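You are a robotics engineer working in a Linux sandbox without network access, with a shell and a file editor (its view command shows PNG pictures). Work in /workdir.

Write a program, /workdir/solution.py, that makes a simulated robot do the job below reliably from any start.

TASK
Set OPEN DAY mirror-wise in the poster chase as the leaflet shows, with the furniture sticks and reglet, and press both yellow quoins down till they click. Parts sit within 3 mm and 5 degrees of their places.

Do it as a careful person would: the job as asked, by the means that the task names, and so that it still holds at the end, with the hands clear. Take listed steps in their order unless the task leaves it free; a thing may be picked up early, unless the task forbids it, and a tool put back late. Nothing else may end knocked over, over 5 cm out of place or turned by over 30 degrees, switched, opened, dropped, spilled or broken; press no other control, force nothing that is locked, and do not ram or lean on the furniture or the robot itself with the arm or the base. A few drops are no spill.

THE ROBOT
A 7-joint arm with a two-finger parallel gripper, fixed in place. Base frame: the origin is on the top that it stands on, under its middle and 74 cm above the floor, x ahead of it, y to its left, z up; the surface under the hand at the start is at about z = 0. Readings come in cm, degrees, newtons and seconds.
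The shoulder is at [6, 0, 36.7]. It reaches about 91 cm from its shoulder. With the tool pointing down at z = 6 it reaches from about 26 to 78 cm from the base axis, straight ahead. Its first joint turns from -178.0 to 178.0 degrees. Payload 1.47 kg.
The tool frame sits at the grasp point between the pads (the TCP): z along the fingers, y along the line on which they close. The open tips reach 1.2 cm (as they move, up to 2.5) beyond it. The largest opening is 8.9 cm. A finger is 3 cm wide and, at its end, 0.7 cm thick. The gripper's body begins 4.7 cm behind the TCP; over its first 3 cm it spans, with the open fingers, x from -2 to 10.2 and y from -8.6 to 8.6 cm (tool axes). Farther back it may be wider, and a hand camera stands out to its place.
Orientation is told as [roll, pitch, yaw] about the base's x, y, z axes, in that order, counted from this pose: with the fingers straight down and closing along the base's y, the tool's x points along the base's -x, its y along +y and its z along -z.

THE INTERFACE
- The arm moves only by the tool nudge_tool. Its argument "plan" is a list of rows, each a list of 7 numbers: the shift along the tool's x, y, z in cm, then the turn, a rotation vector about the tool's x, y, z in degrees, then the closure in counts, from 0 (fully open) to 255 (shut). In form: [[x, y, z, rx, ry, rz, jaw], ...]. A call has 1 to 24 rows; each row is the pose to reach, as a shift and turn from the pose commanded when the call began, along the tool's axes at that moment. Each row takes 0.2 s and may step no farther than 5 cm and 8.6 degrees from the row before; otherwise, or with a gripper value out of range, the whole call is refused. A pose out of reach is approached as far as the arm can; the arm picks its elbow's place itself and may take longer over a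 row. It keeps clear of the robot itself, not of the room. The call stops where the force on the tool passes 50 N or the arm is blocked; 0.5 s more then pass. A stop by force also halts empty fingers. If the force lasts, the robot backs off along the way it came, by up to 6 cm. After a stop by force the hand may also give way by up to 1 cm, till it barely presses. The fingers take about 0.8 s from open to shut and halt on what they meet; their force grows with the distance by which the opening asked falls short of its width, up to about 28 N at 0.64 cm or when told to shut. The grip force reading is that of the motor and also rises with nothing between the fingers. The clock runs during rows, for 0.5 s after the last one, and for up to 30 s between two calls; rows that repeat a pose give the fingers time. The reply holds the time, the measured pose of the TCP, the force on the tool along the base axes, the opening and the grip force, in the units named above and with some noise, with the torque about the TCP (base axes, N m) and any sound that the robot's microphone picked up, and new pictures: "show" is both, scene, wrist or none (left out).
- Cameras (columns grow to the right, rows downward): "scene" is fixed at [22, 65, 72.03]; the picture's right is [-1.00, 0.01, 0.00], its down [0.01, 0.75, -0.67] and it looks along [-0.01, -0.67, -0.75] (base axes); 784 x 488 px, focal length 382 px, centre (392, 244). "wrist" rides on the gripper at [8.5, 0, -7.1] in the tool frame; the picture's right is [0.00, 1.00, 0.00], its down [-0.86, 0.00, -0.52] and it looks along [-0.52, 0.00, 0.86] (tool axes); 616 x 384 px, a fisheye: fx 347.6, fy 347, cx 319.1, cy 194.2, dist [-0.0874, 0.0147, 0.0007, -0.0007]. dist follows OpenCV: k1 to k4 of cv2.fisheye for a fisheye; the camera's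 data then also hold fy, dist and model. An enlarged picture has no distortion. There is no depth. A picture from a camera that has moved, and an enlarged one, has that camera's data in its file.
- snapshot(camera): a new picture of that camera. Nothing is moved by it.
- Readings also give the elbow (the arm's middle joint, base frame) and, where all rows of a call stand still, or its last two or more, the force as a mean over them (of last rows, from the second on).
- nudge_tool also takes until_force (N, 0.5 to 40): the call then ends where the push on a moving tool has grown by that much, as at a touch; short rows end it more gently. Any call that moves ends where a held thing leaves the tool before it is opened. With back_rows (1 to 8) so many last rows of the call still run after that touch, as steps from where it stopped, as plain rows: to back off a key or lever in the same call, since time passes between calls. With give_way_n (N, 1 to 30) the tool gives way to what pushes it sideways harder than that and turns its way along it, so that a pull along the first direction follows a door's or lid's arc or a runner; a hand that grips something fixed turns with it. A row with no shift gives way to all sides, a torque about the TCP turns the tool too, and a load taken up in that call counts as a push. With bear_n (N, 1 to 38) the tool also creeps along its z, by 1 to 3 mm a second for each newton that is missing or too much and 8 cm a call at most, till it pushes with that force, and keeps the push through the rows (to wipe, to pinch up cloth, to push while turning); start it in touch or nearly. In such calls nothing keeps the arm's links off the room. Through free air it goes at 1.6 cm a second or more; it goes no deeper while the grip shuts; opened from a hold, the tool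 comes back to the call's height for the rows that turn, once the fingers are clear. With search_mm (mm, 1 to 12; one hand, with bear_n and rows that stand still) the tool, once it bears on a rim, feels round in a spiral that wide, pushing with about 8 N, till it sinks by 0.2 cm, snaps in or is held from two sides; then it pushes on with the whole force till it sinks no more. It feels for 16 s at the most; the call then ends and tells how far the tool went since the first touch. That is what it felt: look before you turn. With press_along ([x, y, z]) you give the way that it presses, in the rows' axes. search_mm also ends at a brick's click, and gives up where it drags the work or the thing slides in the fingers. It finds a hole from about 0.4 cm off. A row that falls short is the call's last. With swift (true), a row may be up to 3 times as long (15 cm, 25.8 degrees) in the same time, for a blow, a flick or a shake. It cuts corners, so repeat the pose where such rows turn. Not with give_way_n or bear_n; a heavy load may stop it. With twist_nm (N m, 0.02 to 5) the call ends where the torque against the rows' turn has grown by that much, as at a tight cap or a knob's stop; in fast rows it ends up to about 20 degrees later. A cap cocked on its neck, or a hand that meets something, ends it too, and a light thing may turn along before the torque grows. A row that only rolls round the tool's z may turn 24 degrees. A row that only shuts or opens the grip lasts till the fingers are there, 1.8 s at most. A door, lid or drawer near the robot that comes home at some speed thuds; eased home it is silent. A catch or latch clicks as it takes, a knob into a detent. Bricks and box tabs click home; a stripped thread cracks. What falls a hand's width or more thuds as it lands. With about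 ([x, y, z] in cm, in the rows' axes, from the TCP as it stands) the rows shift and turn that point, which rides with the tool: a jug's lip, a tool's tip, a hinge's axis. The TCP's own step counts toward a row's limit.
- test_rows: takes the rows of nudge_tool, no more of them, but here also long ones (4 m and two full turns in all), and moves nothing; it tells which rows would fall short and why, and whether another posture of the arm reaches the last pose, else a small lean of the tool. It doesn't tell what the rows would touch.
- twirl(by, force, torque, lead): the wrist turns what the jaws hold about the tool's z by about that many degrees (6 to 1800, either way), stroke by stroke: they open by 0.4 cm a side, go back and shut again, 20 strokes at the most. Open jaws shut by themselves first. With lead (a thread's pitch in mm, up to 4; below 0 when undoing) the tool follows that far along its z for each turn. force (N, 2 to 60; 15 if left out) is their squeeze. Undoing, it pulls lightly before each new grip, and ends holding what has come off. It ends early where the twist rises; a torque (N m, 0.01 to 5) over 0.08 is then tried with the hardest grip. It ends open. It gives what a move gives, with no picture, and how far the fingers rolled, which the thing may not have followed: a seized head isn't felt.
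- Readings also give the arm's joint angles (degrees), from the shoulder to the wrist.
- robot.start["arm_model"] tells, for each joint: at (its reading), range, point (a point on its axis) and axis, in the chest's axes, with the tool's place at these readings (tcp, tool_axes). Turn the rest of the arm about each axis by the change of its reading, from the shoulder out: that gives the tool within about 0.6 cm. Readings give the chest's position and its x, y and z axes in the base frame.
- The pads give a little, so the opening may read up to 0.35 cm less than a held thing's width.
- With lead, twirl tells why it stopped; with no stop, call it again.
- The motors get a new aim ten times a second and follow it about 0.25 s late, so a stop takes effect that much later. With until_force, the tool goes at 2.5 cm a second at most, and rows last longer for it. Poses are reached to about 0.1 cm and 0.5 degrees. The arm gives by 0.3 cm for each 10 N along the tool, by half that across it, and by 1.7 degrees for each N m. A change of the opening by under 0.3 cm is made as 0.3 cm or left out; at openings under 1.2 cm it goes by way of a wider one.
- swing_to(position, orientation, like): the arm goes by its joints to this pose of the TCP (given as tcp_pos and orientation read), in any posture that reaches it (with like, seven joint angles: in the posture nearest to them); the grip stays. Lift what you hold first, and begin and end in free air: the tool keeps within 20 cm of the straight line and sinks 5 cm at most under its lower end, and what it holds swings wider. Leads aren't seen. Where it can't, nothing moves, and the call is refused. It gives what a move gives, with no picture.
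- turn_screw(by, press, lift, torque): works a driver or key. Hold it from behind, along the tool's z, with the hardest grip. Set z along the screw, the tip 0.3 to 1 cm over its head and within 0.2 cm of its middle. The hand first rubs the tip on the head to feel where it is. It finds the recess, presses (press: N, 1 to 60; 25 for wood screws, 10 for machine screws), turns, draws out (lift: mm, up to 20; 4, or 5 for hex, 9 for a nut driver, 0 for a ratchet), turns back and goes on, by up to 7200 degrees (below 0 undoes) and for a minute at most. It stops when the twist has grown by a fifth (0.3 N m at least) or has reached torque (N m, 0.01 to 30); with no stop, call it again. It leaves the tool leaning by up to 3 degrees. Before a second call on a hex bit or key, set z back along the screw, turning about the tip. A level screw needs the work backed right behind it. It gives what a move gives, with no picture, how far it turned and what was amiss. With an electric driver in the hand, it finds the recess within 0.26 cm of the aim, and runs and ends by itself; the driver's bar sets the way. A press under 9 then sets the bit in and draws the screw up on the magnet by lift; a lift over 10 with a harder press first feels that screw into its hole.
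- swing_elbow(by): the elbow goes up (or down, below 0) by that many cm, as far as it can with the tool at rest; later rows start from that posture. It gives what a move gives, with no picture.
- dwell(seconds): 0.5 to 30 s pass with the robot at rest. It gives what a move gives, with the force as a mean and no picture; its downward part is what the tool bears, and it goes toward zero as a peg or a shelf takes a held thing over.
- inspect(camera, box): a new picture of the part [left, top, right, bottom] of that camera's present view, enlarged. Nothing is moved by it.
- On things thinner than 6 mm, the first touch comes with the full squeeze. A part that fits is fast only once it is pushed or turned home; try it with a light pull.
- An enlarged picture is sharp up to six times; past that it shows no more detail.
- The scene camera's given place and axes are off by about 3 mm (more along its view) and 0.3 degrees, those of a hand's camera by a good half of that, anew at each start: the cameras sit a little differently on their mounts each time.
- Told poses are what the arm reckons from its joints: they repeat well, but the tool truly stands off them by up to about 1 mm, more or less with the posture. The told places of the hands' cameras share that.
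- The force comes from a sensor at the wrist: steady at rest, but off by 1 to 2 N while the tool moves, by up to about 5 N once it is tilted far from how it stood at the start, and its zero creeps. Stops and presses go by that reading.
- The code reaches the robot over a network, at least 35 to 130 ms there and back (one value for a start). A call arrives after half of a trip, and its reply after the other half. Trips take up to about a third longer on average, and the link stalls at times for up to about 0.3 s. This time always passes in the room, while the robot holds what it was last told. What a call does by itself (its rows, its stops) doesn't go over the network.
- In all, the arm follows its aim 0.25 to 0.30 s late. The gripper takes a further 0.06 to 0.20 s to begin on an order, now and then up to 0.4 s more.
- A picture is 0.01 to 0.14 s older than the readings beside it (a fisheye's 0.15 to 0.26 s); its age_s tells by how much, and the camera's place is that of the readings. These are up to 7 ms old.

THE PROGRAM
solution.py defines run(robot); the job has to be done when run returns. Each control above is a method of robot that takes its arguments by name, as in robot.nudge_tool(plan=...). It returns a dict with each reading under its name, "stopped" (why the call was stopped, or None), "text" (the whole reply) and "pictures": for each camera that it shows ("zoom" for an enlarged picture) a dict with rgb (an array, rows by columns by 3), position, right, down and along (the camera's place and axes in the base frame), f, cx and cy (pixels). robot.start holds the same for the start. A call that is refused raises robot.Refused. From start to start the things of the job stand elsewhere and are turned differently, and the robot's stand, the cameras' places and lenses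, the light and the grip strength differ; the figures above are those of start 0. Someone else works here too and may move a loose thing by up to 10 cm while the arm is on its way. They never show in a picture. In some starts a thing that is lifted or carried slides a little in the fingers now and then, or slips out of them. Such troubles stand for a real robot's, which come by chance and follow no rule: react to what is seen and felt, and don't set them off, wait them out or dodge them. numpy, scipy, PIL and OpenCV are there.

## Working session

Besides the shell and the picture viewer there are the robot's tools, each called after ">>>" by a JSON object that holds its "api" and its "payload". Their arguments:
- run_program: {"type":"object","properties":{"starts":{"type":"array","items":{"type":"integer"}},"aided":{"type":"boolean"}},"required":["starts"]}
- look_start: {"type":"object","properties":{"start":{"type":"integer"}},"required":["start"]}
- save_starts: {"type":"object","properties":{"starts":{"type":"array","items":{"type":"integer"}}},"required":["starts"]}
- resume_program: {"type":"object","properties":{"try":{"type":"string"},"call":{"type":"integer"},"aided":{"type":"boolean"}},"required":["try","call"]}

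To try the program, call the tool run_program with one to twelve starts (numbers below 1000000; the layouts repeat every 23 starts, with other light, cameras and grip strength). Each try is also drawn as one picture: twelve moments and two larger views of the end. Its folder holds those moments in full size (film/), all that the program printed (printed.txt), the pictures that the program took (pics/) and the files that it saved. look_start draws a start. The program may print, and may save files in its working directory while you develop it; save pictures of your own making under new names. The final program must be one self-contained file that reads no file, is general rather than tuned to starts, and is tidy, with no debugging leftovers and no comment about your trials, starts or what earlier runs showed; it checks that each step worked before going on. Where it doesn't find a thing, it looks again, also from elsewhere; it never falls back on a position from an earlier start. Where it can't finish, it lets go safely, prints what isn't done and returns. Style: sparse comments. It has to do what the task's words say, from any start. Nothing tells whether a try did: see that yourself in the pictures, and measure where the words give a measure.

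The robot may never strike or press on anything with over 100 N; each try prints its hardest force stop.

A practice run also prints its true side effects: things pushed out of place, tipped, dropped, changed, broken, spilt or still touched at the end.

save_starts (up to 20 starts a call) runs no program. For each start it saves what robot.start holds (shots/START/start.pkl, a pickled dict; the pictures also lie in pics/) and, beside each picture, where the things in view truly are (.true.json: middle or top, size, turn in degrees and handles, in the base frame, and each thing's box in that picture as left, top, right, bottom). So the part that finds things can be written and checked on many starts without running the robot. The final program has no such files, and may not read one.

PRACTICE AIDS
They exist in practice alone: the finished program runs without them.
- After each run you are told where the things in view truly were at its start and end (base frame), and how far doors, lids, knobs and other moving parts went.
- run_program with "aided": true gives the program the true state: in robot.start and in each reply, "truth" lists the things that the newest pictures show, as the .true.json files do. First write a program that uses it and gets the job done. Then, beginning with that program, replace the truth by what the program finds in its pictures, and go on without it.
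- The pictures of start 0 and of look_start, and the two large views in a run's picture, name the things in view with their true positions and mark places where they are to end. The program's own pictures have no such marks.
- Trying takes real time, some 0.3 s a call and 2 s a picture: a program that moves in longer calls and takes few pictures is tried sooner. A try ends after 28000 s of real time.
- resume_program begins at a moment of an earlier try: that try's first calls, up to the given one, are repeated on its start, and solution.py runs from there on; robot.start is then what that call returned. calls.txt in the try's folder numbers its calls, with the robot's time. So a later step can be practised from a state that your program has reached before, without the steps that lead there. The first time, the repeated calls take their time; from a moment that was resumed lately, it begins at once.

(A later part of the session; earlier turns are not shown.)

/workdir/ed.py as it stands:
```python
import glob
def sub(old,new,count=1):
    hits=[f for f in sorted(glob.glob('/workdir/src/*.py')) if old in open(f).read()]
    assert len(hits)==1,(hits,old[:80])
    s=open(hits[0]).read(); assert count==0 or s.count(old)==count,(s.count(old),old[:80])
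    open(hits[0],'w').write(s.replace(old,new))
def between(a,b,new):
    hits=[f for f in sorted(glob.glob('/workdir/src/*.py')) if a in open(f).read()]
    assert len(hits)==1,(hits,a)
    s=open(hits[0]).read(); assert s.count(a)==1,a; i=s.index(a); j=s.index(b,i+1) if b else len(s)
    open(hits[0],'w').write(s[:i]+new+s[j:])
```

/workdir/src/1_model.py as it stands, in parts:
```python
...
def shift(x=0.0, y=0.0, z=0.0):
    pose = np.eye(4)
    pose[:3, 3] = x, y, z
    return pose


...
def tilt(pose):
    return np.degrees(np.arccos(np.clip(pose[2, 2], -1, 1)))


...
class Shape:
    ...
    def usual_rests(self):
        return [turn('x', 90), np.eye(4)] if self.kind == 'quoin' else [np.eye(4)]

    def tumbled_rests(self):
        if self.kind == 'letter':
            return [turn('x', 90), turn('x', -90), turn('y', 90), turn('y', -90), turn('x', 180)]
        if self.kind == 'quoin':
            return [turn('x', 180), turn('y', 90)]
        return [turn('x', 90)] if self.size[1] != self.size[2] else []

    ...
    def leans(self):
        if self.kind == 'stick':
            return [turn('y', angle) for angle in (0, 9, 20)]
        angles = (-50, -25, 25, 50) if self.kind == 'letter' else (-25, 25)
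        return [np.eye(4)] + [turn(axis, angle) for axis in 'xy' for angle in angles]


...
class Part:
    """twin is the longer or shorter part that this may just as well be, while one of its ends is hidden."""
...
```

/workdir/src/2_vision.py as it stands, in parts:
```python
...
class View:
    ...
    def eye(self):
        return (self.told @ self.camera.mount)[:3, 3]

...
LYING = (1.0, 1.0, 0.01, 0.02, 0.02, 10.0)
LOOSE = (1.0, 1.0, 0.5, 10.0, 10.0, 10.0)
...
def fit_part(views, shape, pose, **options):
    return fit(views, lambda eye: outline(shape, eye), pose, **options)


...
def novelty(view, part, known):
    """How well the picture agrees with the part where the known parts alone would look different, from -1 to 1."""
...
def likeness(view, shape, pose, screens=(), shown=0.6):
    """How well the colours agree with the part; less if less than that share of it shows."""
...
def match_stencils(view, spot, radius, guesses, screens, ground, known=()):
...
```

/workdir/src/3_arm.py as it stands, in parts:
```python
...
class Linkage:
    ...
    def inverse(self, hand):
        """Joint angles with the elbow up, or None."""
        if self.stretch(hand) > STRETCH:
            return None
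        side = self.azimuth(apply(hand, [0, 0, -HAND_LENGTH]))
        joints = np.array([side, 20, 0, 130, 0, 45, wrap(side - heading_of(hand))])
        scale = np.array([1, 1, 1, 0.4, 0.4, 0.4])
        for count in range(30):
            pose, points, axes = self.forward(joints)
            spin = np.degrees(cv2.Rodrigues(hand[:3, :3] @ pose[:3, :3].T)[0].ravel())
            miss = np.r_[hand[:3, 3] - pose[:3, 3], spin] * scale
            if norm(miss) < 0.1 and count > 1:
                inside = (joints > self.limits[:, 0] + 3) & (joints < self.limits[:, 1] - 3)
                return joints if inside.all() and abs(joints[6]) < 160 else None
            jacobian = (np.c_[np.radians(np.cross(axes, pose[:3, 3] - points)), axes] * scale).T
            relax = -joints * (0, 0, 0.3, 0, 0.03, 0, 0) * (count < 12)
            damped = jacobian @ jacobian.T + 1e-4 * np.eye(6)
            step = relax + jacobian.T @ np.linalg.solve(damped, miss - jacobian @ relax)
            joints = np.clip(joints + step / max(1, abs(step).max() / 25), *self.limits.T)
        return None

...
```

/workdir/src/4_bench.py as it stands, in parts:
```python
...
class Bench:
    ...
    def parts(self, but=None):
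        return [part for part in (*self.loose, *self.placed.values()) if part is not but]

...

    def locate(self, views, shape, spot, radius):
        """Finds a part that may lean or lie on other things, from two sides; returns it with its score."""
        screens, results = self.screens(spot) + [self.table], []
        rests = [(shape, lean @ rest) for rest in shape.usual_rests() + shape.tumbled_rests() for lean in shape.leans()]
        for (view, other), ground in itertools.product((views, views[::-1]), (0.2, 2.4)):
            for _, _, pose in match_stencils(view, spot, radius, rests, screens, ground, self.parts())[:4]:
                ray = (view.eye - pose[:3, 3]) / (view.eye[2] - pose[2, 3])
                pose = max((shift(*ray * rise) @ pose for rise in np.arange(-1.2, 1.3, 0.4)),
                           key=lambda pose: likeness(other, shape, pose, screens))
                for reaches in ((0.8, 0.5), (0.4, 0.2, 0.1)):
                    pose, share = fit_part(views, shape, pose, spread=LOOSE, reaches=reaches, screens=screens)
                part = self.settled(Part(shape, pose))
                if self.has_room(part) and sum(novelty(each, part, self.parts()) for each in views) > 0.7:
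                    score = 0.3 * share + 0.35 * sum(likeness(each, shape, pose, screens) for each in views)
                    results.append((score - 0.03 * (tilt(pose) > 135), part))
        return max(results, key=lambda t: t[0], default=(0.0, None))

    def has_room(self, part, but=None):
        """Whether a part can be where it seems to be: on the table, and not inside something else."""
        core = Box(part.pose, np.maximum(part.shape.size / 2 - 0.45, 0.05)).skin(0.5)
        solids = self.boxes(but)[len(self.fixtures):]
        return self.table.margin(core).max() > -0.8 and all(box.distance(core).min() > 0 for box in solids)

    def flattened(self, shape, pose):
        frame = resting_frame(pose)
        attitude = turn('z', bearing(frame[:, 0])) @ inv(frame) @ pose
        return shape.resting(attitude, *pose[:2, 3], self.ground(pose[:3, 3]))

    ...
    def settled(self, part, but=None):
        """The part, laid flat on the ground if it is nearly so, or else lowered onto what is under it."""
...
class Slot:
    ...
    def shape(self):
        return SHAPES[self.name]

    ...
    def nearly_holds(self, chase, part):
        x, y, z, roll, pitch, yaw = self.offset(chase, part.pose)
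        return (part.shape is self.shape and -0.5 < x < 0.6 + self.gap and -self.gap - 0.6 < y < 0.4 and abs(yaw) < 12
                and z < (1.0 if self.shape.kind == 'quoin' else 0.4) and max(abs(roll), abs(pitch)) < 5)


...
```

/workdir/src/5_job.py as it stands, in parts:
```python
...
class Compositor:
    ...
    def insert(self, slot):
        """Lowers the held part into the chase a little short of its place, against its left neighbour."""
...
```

```bash
cd /workdir && cat > e3.py <<'EOF'
import sys; sys.path.insert(0,'/workdir')
from ed import *
sub("return joints if inside.all() and abs(joints[6]) < 160 else None","return joints if inside.all() and abs(joints[0]) < 122 and abs(joints[6]) < 160 else None")
sub('''        return (part.shape is self.shape and -0.5 < x < 0.6 + self.gap and -self.gap - 0.6 < y < 0.4 and abs(yaw) < 12
                and z < (1.0 if self.shape.kind == 'quoin' else 0.4) and max(abs(roll), abs(pitch)) < 5)
''','''        aside, above = (0.6, 1.0) if self.shape.kind == 'quoin' else (max(1.9, 0.6 + self.gap), 0.4)
        return (part.shape is self.shape and -0.5 < x < aside and -self.gap - 0.6 < y < 0.4 and z < above
                and abs(yaw) < 12 and max(abs(roll), abs(pitch)) < 5)
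''')
between('''    def locate(self, views, shape, spot, radius):''','''    def has_room(''','''    def rough_poses(self, views, shape, spot, radius, screens):
        """Poses to start fitting from, each with its freedom: perched anyhow, or flat on the ground."""
        rests = [(shape, lean @ rest) for rest in shape.usual_rests() + shape.tumbled_rests() for lean in shape.leans()]
        for view, ground in itertools.product(views, (0.2, 2.4)):
            for _, _, pose in match_stencils(view, spot, radius, rests, screens, ground, self.parts())[:3]:
                ray = (view.eye - pose[:3, 3]) / (view.eye[2] - pose[2, 3])
                yield max((shift(*ray * rise) @ pose for rise in np.arange(-1.2, 1.3, 0.4)), key=lambda pose: sum(
                    likeness(other, shape, pose, screens) for other in views if other is not view)), LOOSE
                if ground < 1:
                    yield self.flattened(shape, pose), LYING

    def locate(self, views, shape, spot, radius):
        """Finds a part that may lean or lie on other things, from several sides; returns it with its score."""
        screens, results = self.screens(spot) + [self.table], []
        for pose, spread in self.rough_poses(views, shape, spot, radius, screens):
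            for reaches in ((0.8, 0.5), (0.4, 0.2, 0.1)):
                pose, share = fit_part(views, shape, pose, spread=spread, reaches=reaches, screens=screens)
            part = self.settled(Part(shape, pose))
            if self.has_room(part) and np.mean([novelty(view, part, self.parts()) for view in views]) > 0.35:
                score = 0.3 * share + 0.7 * np.mean([likeness(view, shape, pose, screens) for view in views])
                results.append((score - 0.03 * (tilt(pose) > 135) + 0.05 * (spread is LYING), part))
        return max(results, key=lambda t: t[0], default=(0.0, None))

''')
EOF
python3 e3.py; cat t_loc.py
```

```text
# all first locates after a drop in the given runs, with the present code
exec(open('off.py').read().split("if __name")[0])
import re
def d(p): return '%s(%.2f,%.2f,%.2f y%.0f t%.0f)'%(p.shape.name,*p.pose[:3,3],bearing(p.pose[:,0]),tilt(p.pose))
old=colour_channel; MODE=sys.argv[1]
def colour_channel(rgb,name):
    if name=='pure yellow': return {'pure':lambda:np.maximum(old(rgb,'yellow')-1.6*np.maximum(old(rgb,'red'),0),0)*1.5,'clip':lambda:np.maximum(old(rgb,'yellow'),.2),'old':lambda:old(rgb,'yellow')}[MODE]()
    return old(rgb,name)
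_o=outline
def outline(shape,eye): return [('pure '+n if n=='yellow' else n,*r) for n,*r in _o(shape,eye)]
for r in sorted(sum([glob.glob(f'runs/{p}*') for p in sys.argv[3:]],[])):
    L=open(r+'/log.txt').read(); V=None; seen=collections.Counter()
    for m in re.finditer(r'#(\d+) +locate \[view(\d+) view(\d+)\] (.*?) \[(.*?)\] (\S+)\n.*?locate => (.*)',L):
        seen[m[4]]+=1
        if not re.search(sys.argv[2],m[4]) or seen[m[4]]>(1 if '025_start18' not in r else 6): continue
        V=V or views(r[5:]); n=int(m[1])
        fs=[(int(re.search(r'(\d+).pkl',f)[1]),f) for f in glob.glob(r+'/[st]*[0-9].pkl')]
        b=load(r[5:],max(f for f in fs if f[0]<n)[1].split('/')[-1]).bench
        vs=V[int(m[2])],V[int(m[3])]
        s,p=b.locate(vs,SHAPES[m[4]],np.array(m[5].split(),float),float(m[6]))
        print(r[5:],n,m[7],'| %.2f'%s,p and (d(p),['%.2f'%novelty(v,p,b.parts()) for v in vs]),flush=True)
```

```bash
cd /workdir && wc -l src/*.py && cat build.sh && ls runs | tail -30
```

```text
   302 src/1_model.py
   514 src/2_vision.py
   255 src/3_arm.py
   485 src/4_bench.py
   595 src/5_job.py
  2151 total
#!/bin/bash
# build.sh [dev.py [state.pkl]]
cd /workdir; cat src/[0-9]_*.py $1 > solution.py
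if [ -n "$2" ]; then python3 -c "
import base64,zlib,sys
print('import base64,zlib\n_RESUME = zlib.decompress(base64.b64decode(%r))' % base64.b64encode(zlib.compress(open('$2','rb').read())))" >> solution.py; fi
python3 -m py_compile solution.py && wc -l solution.py
025_start5
025_start7
025_start8
026_start13
026_start18
026_start5
026_start7
027_start34
027_start35
027_start37
027_start41
027_start45
027_start46
027_start47
027_start50
028_start16
028_start48
028_start52
028_start55
028_start56
028_start61
028_start62
028_start63
028_start65
028_start66
029_start48
030_start17
030_start2
030_start5
030_start55
```

```bash
cd /workdir && cat src/1_model.py src/2_vision.py
```

```text
"""Sets OPEN DAY mirror-wise in the poster chase and locks it with the two quoins.

Lengths are in cm, angles in degrees, poses are 4 x 4 matrices.
"""
import collections
import functools
import heapq
import itertools
from contextlib import suppress
from dataclasses import dataclass, replace

import cv2
import numpy as np
from numpy.linalg import inv, norm
from scipy.spatial import ConvexHull
from scipy.spatial.transform import Rotation

# The chase's frame: origin under its middle, y toward HEAD, x toward the short quoin.
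INNER = (8.25, 7.85)
OUTER = (10.45, 10.05)
FLOOR, RIM = 0.4, 2.0
RED_MARKS = ((-4.4, 1.4, -8.7, -8.2), (8.6, 9.1, -2.1, 2.1))

LEAFLET_WIDTH, LEAFLET_HEIGHT, LEAFLET_LEAN = 42.0, 30.6, 30.0
LETTER_DEPTH, LETTER_HEIGHT, RELIEF = 5.1, 2.3, 0.25

# Each block's width and its raised glyph as seen from above, in tenths of a mm.
GLYPHS = {
    'O': (3.71, '20,-239 58,-230 88,-213 114,-190 136,-161 152,-124 164,-82 171,-28 171,28 164,82 152,124 136,161 '
                '114,190 88,213 58,230 20,239 -20,239 -58,230 -88,213 -114,190 -136,161 -152,124 -164,82 -171,28 '
                '-171,-28 -164,-82 -152,-124 -136,-161 -114,-190 -88,-213 -58,-230 -20,-239 | -13,-163 -47,-149 '
                '-76,-116 -94,-65 -100,0 -94,65 -76,116 -47,149 -13,163 13,163 47,149 76,116 94,65 100,0 94,-65 '
                '76,-116 47,-149 13,-163'),
    'P': (3.21, '144,-238 144,238 -27,239 -70,230 -96,215 -113,200 -132,171 -146,112 -146,74 -140,29 -128,-1 '
                '-102,-38 -62,-63 -32,-70 73,-70 73,-238 | -61,37 -71,71 -69,116 -58,138 -38,156 -17,162 73,162 '
                '73,8 -21,8 -43,17'),
    'E': (2.91, '130,-237 130,238 -121,238 -121,161 63,161 63,41 -106,41 -106,-35 63,-35 63,-162 -130,-162 '
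                '-130,-237'),
    'N': (3.60, '164,-237 164,237 77,237 -96,-124 -96,237 -164,237 -164,-237 -73,-237 96,119 96,-237'),
    'D': (4.21, '-38,-232 10,-238 195,-238 195,238 10,238 -39,231 -76,218 -111,199 -139,176 -164,142 -182,101 '
                '-192,60 -196,0 -192,-60 -182,-101 -164,-142 -139,-176 -111,-199 -76,-218 | -46,-141 -69,-119 '
                '-89,-86 -103,-24 -103,24 -89,86 -69,119 -46,141 -20,155 20,162 104,162 104,-162 20,-162 -20,-155'),
    'A': (4.71, '-220,-237 -130,-237 -86,-116 86,-116 130,-237 220,-237 56,238 -56,238 | -64,-38 0,161 64,-38'),
    'Y': (4.51, '-47,-237 47,-237 47,-42 208,238 113,238 0,42 -113,238 -208,238 -47,-42'),
    'B': (3.41, '-66,-234 -38,-238 154,-238 154,238 -40,238 -68,230 -92,218 -121,187 -136,135 -131,75 -110,36 '
                '-78,12 -119,-8 -140,-32 -152,-60 -156,-116 -152,-150 -135,-186 -96,-222 | -59,82 -62,116 -56,140 '
                '-44,155 -12,165 82,165 82,46 -14,46 -48,62 | -80,-122 -82,-82 -73,-56 -57,-40 -23,-30 82,-30 '
                '82,-166 -21,-166 -46,-161 -68,-146'),
    'V': (4.01, '40,-237 183,237 103,237 0,-148 -103,237 -183,237 -40,-237'),
}


class Trouble(Exception):
    """A step did not work and has to be looked at and tried again."""


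class Jammed(Trouble):
    """A part lies at its place but does not go home there."""


class Cramped(Trouble):
    """The fingers have no room to take a part where it lies."""


def shift(x=0.0, y=0.0, z=0.0):
    pose = np.eye(4)
    pose[:3, 3] = x, y, z
    return pose


def raised(pose, height):
    return shift(z=height) @ pose


def turn(axis, angle):
    i, j = {'x': (1, 2), 'y': (2, 0), 'z': (0, 1)}[axis]
    c, s = np.cos(np.radians(angle)), np.sin(np.radians(angle))
    pose = np.eye(4)
    pose[i, i], pose[i, j], pose[j, i], pose[j, j] = c, -s, s, c
    return pose


def twist(six):
    pose = shift(*six[:3])
    pose[:3, :3] = cv2.Rodrigues(np.radians(np.asarray(six[3:], float)))[0]
    return pose


def untwist(pose):
    return np.r_[pose[:3, 3], Rotation.from_matrix(pose[:3, :3]).as_rotvec(degrees=True)]


def apply(pose, points):
    return np.asarray(points, float) @ pose[:3, :3].T + pose[:3, 3]


def unit(v):
    return v / (norm(v, axis=-1, keepdims=True) + 1e-12)


def wrap(angle):
    return (angle + 180.0) % 360.0 - 180.0


def bearing(v):
    return np.degrees(np.arctan2(v[1], v[0]))


def tilt(pose):
    return np.degrees(np.arccos(np.clip(pose[2, 2], -1, 1)))


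def apart(a, b):
    return norm(a[:2, 3] - b[:2, 3])


def at_height(points, z):
    points = np.asarray(points, float)
    return np.concatenate([points[..., :2], np.full(points.shape[:-1] + (1,), float(z))], -1)


def pointing(heading, lean=0.0, roll=0.0):
    """The tool pointing down with its camera toward heading; lean tips the fingers that way."""
    return turn('z', heading) @ turn('x', 180) @ turn('y', lean) @ turn('x', roll)


@dataclass
class Box:
    pose: np.ndarray
    half: np.ndarray

    @classmethod
    def between(cls, low, high, frame=np.eye(4)):
        low, high = np.array(low, float), np.array(high, float)
        return cls(frame @ shift(*(low + high) / 2), abs(high - low) / 2)

    def grown(self, margin):
        return Box(self.pose, self.half + margin)

    def corners(self):
        return apply(self.pose, np.array(list(itertools.product((-1, 1), repeat=3))) * self.half)

    def skin(self, spacing):
        axes = [np.linspace(-h, h, int(np.ceil(2 * h / spacing)) + 1) for h in self.half]
        grid = np.stack(np.meshgrid(*axes), -1).reshape(-1, 3)
        return apply(self.pose, grid[(abs(grid) > self.half - 1e-6).any(1)])

    def local(self, points):
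        return (points - self.pose[:3, 3]) @ self.pose[:3, :3]

    def distance(self, points):
        d = abs(self.local(points)) - self.half
        return norm(np.maximum(d, 0), axis=-1) + np.minimum(d.max(-1), 0)

    def hides(self, eye, points):
        start = self.local(eye)
        ray = self.local(points) - start + 1e-9
        a, b = (-self.half - start) / ray, (self.half - start) / ray
        enter, leave = np.minimum(a, b).max(-1), np.maximum(a, b).min(-1)
        return (enter < leave) & (leave > 0) & (enter < 1 - 0.15 / norm(ray, axis=-1))


class Shape:
    """A convex part, centred, with z up as it stands in the forme and x along its line."""

    def __init__(self, name, kind, colour, size, corners=None, glyph=()):
        self.name, self.kind, self.colour, self.glyph = name, kind, colour, glyph
        self.size = np.array(size, float)
        self.corners = Box(np.eye(4), self.size / 2).corners() if corners is None else np.array(corners)
        self.top = self.corners[:, 2].max()
        self.radius = norm(self.size) / 2
        self.alike = [np.eye(4)]
        if kind != 'letter' or name in 'ON':
            self.alike.append(turn('z', 180))
        if kind == 'stick':
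            rolls = range(0, 360, 90 if size[1] == size[2] else 180)
            self.alike = [a @ turn('x', roll) for a in self.alike for roll in rolls]

        hull = ConvexHull(self.corners)
        rows = []
        for i, j in itertools.combinations(range(len(hull.simplices)), 2):
            shared = np.intersect1d(hull.simplices[i], hull.simplices[j])
            faces = hull.equations[[i, j], :3]
            if len(shared) == 2 and faces[0] @ faces[1] < 0.9999:
                a, b = self.corners[shared]
                rows += [(p, unit(b - a), *faces) for p in along(a, b)]
        self.edges = np.array(rows).transpose(1, 0, 2)
        skin = Box(np.eye(4), self.size / 2).skin(0.22)
        self.faces = skin[(skin @ hull.equations[:, :3].T + hull.equations[:, 3]).max(1) < 0.05]
        rows = [(p, unit(b - a)) for loop in glyph for a, b in zip(loop, np.roll(loop, -1, 0)) for p in along(a, b)]
        self.strokes = np.array(rows).reshape(-1, 2, 3).transpose(1, 0, 2)

    def resting(self, attitude, x, y, ground=0.0):
        return shift(x, y, ground + abs(attitude[2, :3]) @ self.size / 2) @ attitude

    def usual_rests(self):
        return [turn('x', 90), np.eye(4)] if self.kind == 'quoin' else [np.eye(4)]

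    def tumbled_rests(self):
        if self.kind == 'letter':
            return [turn('x', 90), turn('x', -90), turn('y', 90), turn('y', -90), turn('x', 180)]
        if self.kind == 'quoin':
            return [turn('x', 180), turn('y', 90)]
        return [turn('x', 90)] if self.size[1] != self.size[2] else []

    def quarter_turns(self, pose):
        """How often it has to be turned over to be upright. A flat reglet goes by way of standing on its end."""
        if self.kind != 'stick':
            return round(tilt(pose) / 90)
        return 0 if any(tilt(pose @ alike) < 45 for alike in self.alike) else 1 if abs(pose[2, 0]) > 0.7 else 2

    def leans(self):
        if self.kind == 'stick':
            return [turn('y', angle) for angle in (0, 9, 20)]
        angles = (-50, -25, 25, 50) if self.kind == 'letter' else (-25, 25)
        return [np.eye(4)] + [turn(axis, angle) for axis in 'xy' for angle in angles]


def along(a, b, most=18):
    length = norm(b - a)
    count = min(most, int(np.ceil(length / 0.28))) if length > 0.2 else 0
    inset = min(0.2, length / 2)
    return [a + unit(b - a) * s for s in np.linspace(inset, length - inset, count)]


def letter_shape(name):
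    width, text = GLYPHS[name]
    half = np.array([width, LETTER_DEPTH, LETTER_HEIGHT]) / 2
    loops = [np.array([pair.split(',') for pair in loop.split()], float) / 100 for loop in text.split('|')]
    body = Box.between(-half, half - [0, 0, RELIEF]).corners()
    return Shape(name, 'letter', 'wood', 2 * half, body, [at_height(loop, half[2]) for loop in loops])


def quoin_shape(name, length):
    rings = ((-1.05, 0.22), (-0.15, 0.0), (0.98, 0.0), (1.05, 0.07))
    corners = [(sx * (length / 2 - inset), sy * (0.65 - inset), z)
               for z, inset in rings for sx in (-1, 1) for sy in (-1, 1)]
    return Shape(name, 'quoin', 'yellow', (length, 1.3, 2.1), corners)


SHAPES = {shape.name: shape for shape in [
    *map(letter_shape, GLYPHS),
    Shape('short stick', 'stick', 'wood', (13.5, 1.6, 1.6)),
    Shape('long stick', 'stick', 'wood', (15.6, 1.6, 1.6)),
    Shape('reglet', 'stick', 'red', (13.5, 0.8, 1.6)),
    quoin_shape('long quoin', 5.8),
    quoin_shape('short quoin', 4.2),
]}


@dataclass(eq=False)
class Part:
    """twin is the longer or shorter part that this may just as well be, while one of its ends is hidden."""
    shape: Shape
    pose: np.ndarray
    twin: 'Part' = None

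    def box(self):
        return Box(self.pose, self.shape.size / 2)


def chase_walls(chase):
    (a, b), (c, d) = INNER, OUTER
    spans = ((-c, -d, -a, d), (a, -d, c, d), (-c, -d, c, -b), (-c, b, c, d),
             (-5.0, -b, -4.5, -7.07), (1.5, -b, 2.0, -7.07), (7.47, -2.7, a, -2.2), (7.47, 2.2, a, 2.7))
    return [Box.between((x0, y0, 0), (x1, y1, RIM), chase) for x0, y0, x1, y1 in spans]


def leaflet_boxes(leaflet):
    """The leaning board and its stand; the frame lies at the board's foot with y to the back."""
    half = LEAFLET_WIDTH / 2
    return [Box.between((-half, 0, 0), (half, 1, LEAFLET_HEIGHT), leaflet @ turn('x', -LEAFLET_LEAN)),
            Box.between((-half, 7, 0), (half, 19.5, 13), leaflet),
            Box.between((-half, 0.5, 0), (half, 19.5, 1), leaflet)]


ROBOT_STAND = [Box.between((-14, -13.6, 6.4), (14.3, 22.2, 10.4))] + [
    Box.between((-11, -4.6, 0), (11, 4.6, 7), turn('z', a)) for a in (0, 45, 90, 135)]
ROBOT_COLUMN = Box.between((-3, -9, 10), (15, 9, 45))

OPENINGS = (0.0, 0.79, 1.69, 3.28, 5.08, 6.8, 8.89)
WIDE = OPENINGS[-1]
FINGER, FINGER_HALF_WIDTH = 0.7, 1.5


def jaw_counts(opening):
    return int(round(np.interp(opening, OPENINGS, (255, 230, 205, 160, 110, 60, 0))))


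def tip_reach(opening):
    """How far the fingertips stand beyond the TCP."""
    return float(np.interp(opening, OPENINGS, (2.44, 2.49, 2.51, 2.47, 2.28, 1.93, 1.22)))


def finger_boxes(opening, hand=np.eye(4)):
    """Blade, rib and knuckle of each finger."""
    y, tip = opening / 2, tip_reach(opening)
    spans = ((FINGER_HALF_WIDTH, FINGER, 0, 4.0), (0.9, 1.35, 0.8, 4.0), (1.4, 2.0, 4.0, 5.5), (1.4, 4.2, 5.3, 7.0))
    return [Box.between((-x, side * y, tip - back), (x, side * (y + thick), tip - front), hand)
            for side in (-1, 1) for x, thick, front, back in spans]


class Camera:
    """What has been learnt about the hand camera's seat and colour cast, and the table's true level."""

    def __init__(self):
        self.mount, self.level = np.eye(4), 0.0
        self.gains = np.ones(3, np.float32)


class View:
    def __init__(self, picture, camera, hand, opening):
        self.picture, self.camera, self.hand, self.opening = picture, camera, hand, opening
        self.told = raised(shift(*picture['position']), -camera.level)
        self.told[:3, :3] = np.array([picture['right'], picture['down'], picture['along']]).T
        self.height, self.width = picture['rgb'].shape[:2]
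        self.cache = {}

    @property
    def eye(self):
        return (self.told @ self.camera.mount)[:3, 3]

    def project(self, points, mount=None):
        pic = self.picture
        pose = self.told @ (self.camera.mount if mount is None else mount)
        d = (np.asarray(points, float) - pose[:3, 3]) @ pose[:3, :3]
        if pic.get('model') == 'fisheye':
            r = np.hypot(d[..., 0], d[..., 1]) + 1e-12
            angle = np.minimum(np.arctan2(r, d[..., 2]), 1.5)
            scale = angle * np.polyval([*pic['dist'][::-1], 1], angle ** 2) / r
        else:
            scale = 1 / np.maximum(d[..., 2], 0.5)
        return d[..., :2] * scale[..., None] * (pic['f'], pic.get('fy', pic['f'])) + (pic['cx'], pic['cy'])

    def channel(self, name):
        key = name, self.camera.gains.tobytes()
        if key not in self.cache:
            self.cache[key] = self.clear_of_fingers() if name == 'clear' else colour_channel(self.rgb(), name)
        return self.cache[key]

    def rgb(self):
        key = self.camera.gains.tobytes()
        if key not in self.cache:
            self.cache[key] = cv2.GaussianBlur(self.picture['rgb'].astype(np.float32), (0, 0), 0.7) * self.camera.gains
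        return self.cache[key]

    def clear_of_fingers(self):
        mask = np.zeros((self.height, self.width), np.float32)
        mask[3:-3, 3:-3] = 1
        for box in finger_boxes(self.opening, self.hand):
            pixels = self.project(box.grown(0.08).skin(2.0))
            cv2.fillConvexPoly(mask, cv2.convexHull(np.clip(pixels, -2e4, 2e4).astype(np.int32)), 0)
        if self.picture.get('model') == 'fisheye':
            y, x = np.mgrid[:self.height, :self.width]
            mask[np.hypot(x - self.picture['cx'], y - self.picture['cy']) > 0.94 * self.picture['f']] = 0
        return mask

    def sees(self, points, screens=()):
        seen = sample(self.channel('clear'), self.project(points)) > 0.99
        for box in screens:
            seen[seen] = ~box.hides(self.eye, points[seen])
        return seen


def sample(image, pixels):
    grid = np.clip(pixels - 0.5, -9, 3e4).astype(np.float32)
    flat = grid.ndim == 2
    if grid.size == 0:
        return np.zeros(grid.shape[:-1], np.float32)
    values = cv2.remap(image, grid[None] if flat else grid, None, cv2.INTER_LINEAR)
< truncated lines 371-536 >
...< 8:
            return pose, 0.0

        def misses(six):
            moved = frame @ twist(six) @ rest
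            return np.concatenate([((view.project(apply(moved, points)) - pixels) * outward).sum(1)[good]
                                   for view, (points, pixels, outward, good) in matches])

        x = solve(misses, x, np.array(spread), reach / 4)
        share = (abs(misses(x)) < 0.06).sum() / sum(len(match[3]) for _, match in matches)
    return frame @ twist(x) @ rest, share


def fit_part(views, shape, pose, **options):
    return fit(views, lambda eye: outline(shape, eye), pose, **options)


def calibrate(camera, views, chase):
    """Finds the camera's true seat and the chase's pose from views of the chase from several sides."""
    x, share = np.zeros(12), 0.0
    spread = np.array([1, 1, 0.01, 0.01, 0.01, 5, 0.1, 0.1, 0.15, 0.06, 0.06, 0.06])
    for reach in (0.7, 0.35, 0.15, 0.08):
        pose = chase @ twist(x[:6])
        matches = [(view, find_edges(view, chase_outline, pose, reach, chase_walls(pose))) for view in views]
        matches = [(view, match) for view, match in matches if match]
        if not matches:
            break

        def misses(values):
            moved, mount = chase @ twist(values[:6]), twist(values[6:])
            return np.concatenate([((view.project(apply(moved, points), mount) - pixels) * outward).sum(1)[good]
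                                   for view, (points, pixels, outward, good) in matches])

        x = solve(misses, x, spread, reach / 3)
        camera.mount = twist(x[6:])
        share = (abs(misses(x)) < 0.06).sum() / sum(len(match[3]) for _, match in matches)
    return chase @ twist(x[:6]), share


def stencil(shape, pose, eye, grid):
    """The part cast from eye onto the grid: 1 where its colour shows, -1 on its glyph, less round it."""
    def cast(points):
        ray = apply(pose, points) - eye
        return eye + ray * ((grid.z - eye[2]) / ray[:, 2:])

    body = grid.fill(cast(shape.corners))
    image = 1.6 * body.astype(np.float32) - 0.6 * cv2.dilate(body, disc(0.45 / grid.step)).astype(np.float32)
    if shape.glyph and apply(inv(pose), eye)[2] > shape.size[2]:
        for drop in (0, RELIEF):
            cv2.fillPoly(image, [grid.polygon(cast(loop - (0, 0, drop))) for loop in shape.glyph], -1, shift=4)
    return image


def expected(view, grid, parts, colour):
    """Where these parts show this colour."""
    mask = np.zeros(grid.shape, np.uint8)
    for part in parts:
        if part.shape.colour == colour:
            mask |= stencil(part.shape, part.pose, view.eye, grid) > 0
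    return cv2.dilate(mask, disc(1)) > 0


def evidence(view, grid, screens, known=()):
    """For each colour: 1 where it shows, -1 where it does not, 0 where the view is blocked or a known part has it."""
    seen = view.sees(grid.points, screens)
    return {name: np.where(seen, np.where(mask, ~expected(view, grid, known, name), -1), 0).astype(np.float32)
            for name, mask in colour_masks(grid.picture(view), grid.step).items()}


def novelty(view, part, known):
    """How well the picture agrees with the part where the known parts alone would look different, from -1 to 1."""
    grid = Grid.around(part.pose[:3, 3], part.shape.radius + 1, part.pose[2, 3], 0.1)
    model, colour = stencil(part.shape, part.pose, view.eye, grid), part.shape.colour
    telling = np.where(expected(view, grid, known, colour), model < -0.9, model > 0) & view.sees(grid.points)
    agreeing = colour_masks(grid.picture(view), grid.step)[colour] == (model > 0)
    return (2 * agreeing[telling] - 1).sum() / max(telling.sum(), 0.3 * (model > 0).sum())


def likeness(view, shape, pose, screens=(), shown=0.6):
    """How well the colours agree with the part; less if less than that share of it shows."""
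    corners = Box(pose, shape.size / 2).corners()
    grid = Grid(corners.min(0) - 1.6, corners.max(0) + 1.6, pose[2, 3], 0.09 if shape.kind == 'stick' else 0.06)
    model = stencil(shape, pose, view.eye, grid)
    seen = (model != 0) & (cv2.morphologyEx(model, cv2.MORPH_GRADIENT, disc(1)) == 0)
    seen[seen] = view.sees(grid.points[seen], screens)
    colour = colour_masks(grid.picture(view), grid.step)[shape.colour]
    return (model * (2.0 * colour - 1))[seen].sum() / max(abs(model[seen]).sum(), shown * abs(model).sum())


def judge(view, shape, pose, screens, shown=0.6, **options):
    pose, share = fit_part([view], shape, pose, screens=screens, **options)
    # A short part's outline fits well inside its long twin's, so the long one gets the benefit of the doubt.
    benefit = 0.05 * shape.name.startswith('long')
    return 0.7 * likeness(view, shape, pose, screens, shown) + 0.3 * share + benefit, shape, pose


def recognise(view, spot, radius, guesses, screens=(), ground=0.0):
    """Tries (shape, rest) guesses within radius of spot; returns (score, shape, pose), the best first."""
    rough = match_stencils(view, spot, radius, guesses, screens, ground)
    return sorted((judge(view, shape, pose, screens) for _, shape, pose in rough[:6]), key=lambda t: -t[0])


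def match_stencils(view, spot, radius, guesses, screens, ground, known=()):
    step, z = 0.15, ground + 1.2
    fields, rough = {}, []
    for shape, rest in guesses:
        span = np.ceil(shape.radius + 1.5)
        if span not in fields:
            grid = Grid.around(spot, radius + span, z, step)
            fields[span] = Grid.around(spot, span, z, step), grid, evidence(view, grid, screens, known)
        window, grid, field = fields[span]
        if (field[shape.colour] > 0).sum() * step ** 2 < 2:
            continue
        half_turn = any(np.allclose(turn('z', 180) @ rest, rest @ alike) for alike in shape.alike)
        tries = []
        for yaw in np.arange(0, 180 if half_turn else 360, 3 if shape.kind == 'stick' else 7.5):
            pose = shape.resting(turn('z', yaw) @ rest, spot[0], spot[1], ground)
            model = stencil(shape, pose, view.eye, window)
            _, score, _, cell = cv2.minMaxLoc(cv2.matchTemplate(field[shape.colour], model, cv2.TM_CCORR))
            tries.append((score / abs(model).sum(), yaw, shift(*grid.low + step * np.array(cell) - window.low) @ pose))
        best = max(tries, key=lambda t: t[0])
        rough.append((best[0], shape, best[2]))
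        if not half_turn:
            other = max((t for t in tries if abs(wrap(t[1] - best[1])) > 120), key=lambda t: t[0])
            rough.append((other[0], shape, other[2]))
    return sorted(rough, key=lambda t: -t[0])


def patches(grid, mask):
    """The middles of those patches in the mask that are about as large as a part."""
    mask = cv2.morphologyEx(mask.astype(np.uint8), cv2.MORPH_CLOSE, disc(0.6 / grid.step))
    mask = cv2.morphologyEx(mask, cv2.MORPH_OPEN, disc(0.17 / grid.step))
    _, _, stats, centres = cv2.connectedComponentsWithStats(mask)
    areas = stats[:, cv2.CC_STAT_AREA] * grid.step ** 2
    return [at_height(grid.low + centre * grid.step, grid.z)
            for centre, area in zip(centres[1:], areas[1:]) if 3 < area < 250]


def chase_guesses(views, grid, screens):
    """Likely poses of the chase: a dark frame with two red marks."""
    rgb, count = grid.mosaic(views, screens)
    grey = (count > 0) & (abs(colour_channel(rgb, 'wood')) < 0.12)
    if not grey.any():
        return []
    dark = colour_channel(rgb, 'dark')
    usual = np.median(dark[grey])
    dark = np.clip(np.where(grey, dark - usual, 0), -0.15, 0.3).astype(np.float32)
    red = np.clip(colour_channel(rgb, 'red') - 1.5 * abs(colour_channel(rgb, 'yellow')) - 0.05, 0, 0.15)
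    window = Grid.around((0, 0), 17, RIM, grid.step)
    tries = []
    for yaw in range(0, 360, 3):
        x, y, _ = np.moveaxis(apply(turn('z', -yaw), window.points), -1, 0)
        out = np.maximum(abs(x) - OUTER[0], abs(y) - OUTER[1])
        frame, beside = (out < 0) & (out > -2.2), ((out > 0.8) & (out < 2)) | ((out < -3) & (out > -4))
        marks = sum((x > a) & (x < b) & (y > c) & (y < d) for a, b, c, d in RED_MARKS)
        score = sum(cv2.matchTemplate(image, model.astype(np.float32), cv2.TM_CCORR) for image, model in
                    ((dark, frame / frame.sum() - beside / beside.sum()), (red, marks / marks.sum())))
        _, best, _, cell = cv2.minMaxLoc(score)
        tries.append((best, shift(*grid.low + grid.step * np.array(cell) - window.low) @ turn('z', yaw)))
    return [pose for _, pose in sorted(tries, key=lambda t: -t[0])[:3]]


def balance_colours(camera, views):
    """Sets the gains so that the table top is neutral; returns its brightness."""
    grid = Grid((15, -60), (80, 60), 0.0, 1.0)
    brightness = 120.0
    for tolerance in (0.13, 0.06, 0.04):
        rgb, _ = grid.mosaic(views, ROBOT_STAND)
        light = rgb.mean(-1)
        table = (abs(colour_channel(rgb, 'wood')) < tolerance) & (light > 55) & (light < 185)
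        if table.any():
            colour = np.median(rgb[table] / light[table, None], 0)
            camera.gains = (camera.gains / colour).astype(np.float32)
            brightness = np.median(light[table])
    return brightness


def paper_rays(view):
    """Sight lines through the view, and for each 1 if it meets a large white sheet, else -1."""
    y, x = np.mgrid[-0.65:0.65:0.005, -1.3:1.3:0.005]
    rays = np.stack([x, y, np.ones_like(x)], -1) @ view.told[:3, :3].T
    rgb, clear = sample(view.rgb(), view.project(view.eye + rays)), view.sees(view.eye + rays)
    light, tint = rgb.mean(-1), colour_channel(rgb, 'wood')
    table = np.median(np.r_[light[clear & (abs(tint) < 0.03) & (light > 45)], 120])
    white = clear & (light > 1.25 * table) & (abs(tint - 0.07) < 0.07)
    loops, _ = cv2.findContours(cv2.morphologyEx(white.astype(np.uint8), cv2.MORPH_CLOSE, disc(1)),
                                cv2.RETR_EXTERNAL, cv2.CHAIN_APPROX_SIMPLE)
    paper = np.full(light.shape, -1, np.float32)
    for loop in loops:
        if cv2.contourArea(loop) > 2500:
            cv2.fillConvexPoly(paper, cv2.convexHull(loop), 1)
    rays, paper = (field[::6, ::6][clear[::6, ::6]] for field in (rays, paper))
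    return np.tile(view.eye, (len(rays), 1)), unit(rays), paper


def find_leaflet(views):
    """The pose of the leaning board whose outline best covers the white in all views, or None."""
    eyes, rays, votes = (np.concatenate(column).astype(np.float32) for column in zip(*map(paper_rays, views)))

    def trials(yaw, depths):
        axes = (turn('z', yaw) @ turn('x', -LEAFLET_LEAN))[:3, :3].astype(np.float32)
        (ex, ey, ez), (rx, ry, rz) = (eyes @ axes).T, (rays @ axes).T
        ahead = ry > 0.1
        ex, ey, ez, rx, ry, rz, weights = (column[ahead] for column in (ex, ey, ez, rx, ry, rz, votes))
        for depth in depths:
            _, plane, foot = apply(turn('x', LEAFLET_LEAN), [0, depth, 0])
            way = (plane - ey) / ry
            across, up = ex + way * rx, ez + way * rz - foot
            hit = (way > 0) & (up > 0) & (up < LEAFLET_HEIGHT) & (abs(across) < 120)
            strips = np.bincount((2 * across[hit] + 240).astype(int), weights[hit], 480)
            sums = np.convolve(strips, np.ones(int(2 * LEAFLET_WIDTH)), 'same')
            yield sums.max(), yaw, depth, sums.argmax() / 2 - 120

    best = max(t for yaw in range(0, 360, 8) for t in trials(yaw, range(-60, 91, 4)))
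    for step in (1.0, 0.3):
        steps = step * np.arange(-5, 6)
        best = max(t for yaw in best[1] + 1.5 * steps for t in trials(yaw, best[2] + steps))
    score, yaw, depth, across = best
    return turn('z', yaw) @ shift(across, depth) if score > 150 else None


class TableMap:
    """Where the table is, where it is bare, and where something part-coloured lies on it."""

    def __init__(self, views, brightness, screens):
        self.grid = grid = Grid((-30, -100), (110, 100), 1.0, 0.4)
        rgb, count = grid.mosaic(views, screens)
        light = rgb.mean(-1) / brightness
        grey = (abs(colour_channel(rgb, 'wood')) < 0.045) & (light > 0.5) & (light < 1.45)
        grey = cv2.morphologyEx(grey.astype(np.uint8), cv2.MORPH_OPEN, disc(2))
        _, labels, stats, _ = cv2.connectedComponentsWithStats(cv2.dilate(grey, disc(4)))
        if len(stats) < 2:
            raise Trouble('the table is not in sight')
        self.bare = (labels == 1 + stats[1:, cv2.CC_STAT_AREA].argmax()) & (grey > 0)
        frames = [turn('z', yaw) for yaw in np.arange(0, 90, 0.5)]
        points = grid.points[self.bare][::3]
        bounds = [np.percentile(apply(frame, points)[:, :2], (0.7, 99.3), axis=0) for frame in frames]
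        best = np.argmin([np.prod(high - low) for low, high in bounds])
        self.top = Box.between(*at_height(bounds[best], 0), inv(frames[best]))
        inland = self.margin(grid.points) > 1.0
        self.warm = (colour_channel(rgb, 'wood') > 0.14) & inland & (light > 0.4)
        self.covered = ~self.bare & inland & (count > 0)

    def margin(self, points):
        """How far points lie from the table's edge."""
        return (self.top.half - abs(self.top.local(points)))[..., :2].min(-1)

    def inward(self, point, margin):
        """The shift that brings a point that far from the table's edge."""
        local, limit = self.top.local(point)[:2], self.top.half[:2] - margin
        return self.top.pose[:3, :2] @ (np.clip(local, -limit, limit) - local)

    def hides(self, eye, points):
        """Whether the points are seen against the floor, whose colour is that of the parts."""
        return self.margin(eye + (points - eye) * (eye[2] / np.maximum(eye[2] - points[..., 2:], 0.1))) < 0.5

    def backdrop(self, leaflet):
        """A wall and a roof that keep the arm off the furniture beyond the table's edge behind the leaflet."""
        frames = [self.top.pose @ turn('z', yaw) for yaw in range(0, 360, 90)]
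        frame = max(frames, key=lambda frame: frame[:, 1] @ leaflet[:, 1])
        x, y, _ = apply(inv(frame), self.top.corners()).max(0) + (20, 1, 0)
        return [Box.between((-x, y, 0), (x, y, 36), frame), Box.between((-x, y, 36), (x, y + 36, 36), frame)]

    def near(self, boxes, margin):
        mask = np.zeros(self.grid.shape, np.uint8)
        for box in boxes:
            mask |= self.grid.fill(box.corners())
        return cv2.dilate(mask, disc(margin / self.grid.step)) > 0

    def strangers(self, known):
        """Tall boxes round whatever else stands on the table, such as ink tins."""
        rest = cv2.morphologyEx((self.covered & ~self.near(known, 3.0)).astype(np.uint8), cv2.MORPH_OPEN, disc(6))
        count, labels = cv2.connectedComponents(rest)
        boxes = []
        for blob in (labels == label for label in range(1, count)):
            if self.warm[blob].mean() < 0.45 and blob.sum() * self.grid.step ** 2 > 45:
                centre, size, angle = cv2.minAreaRect(self.grid.points[blob][:, :2].astype(np.float32))
                boxes.append(Box(shift(*centre, 5) @ turn('z', angle), np.r_[size, 10] / 2))
        return boxes
```

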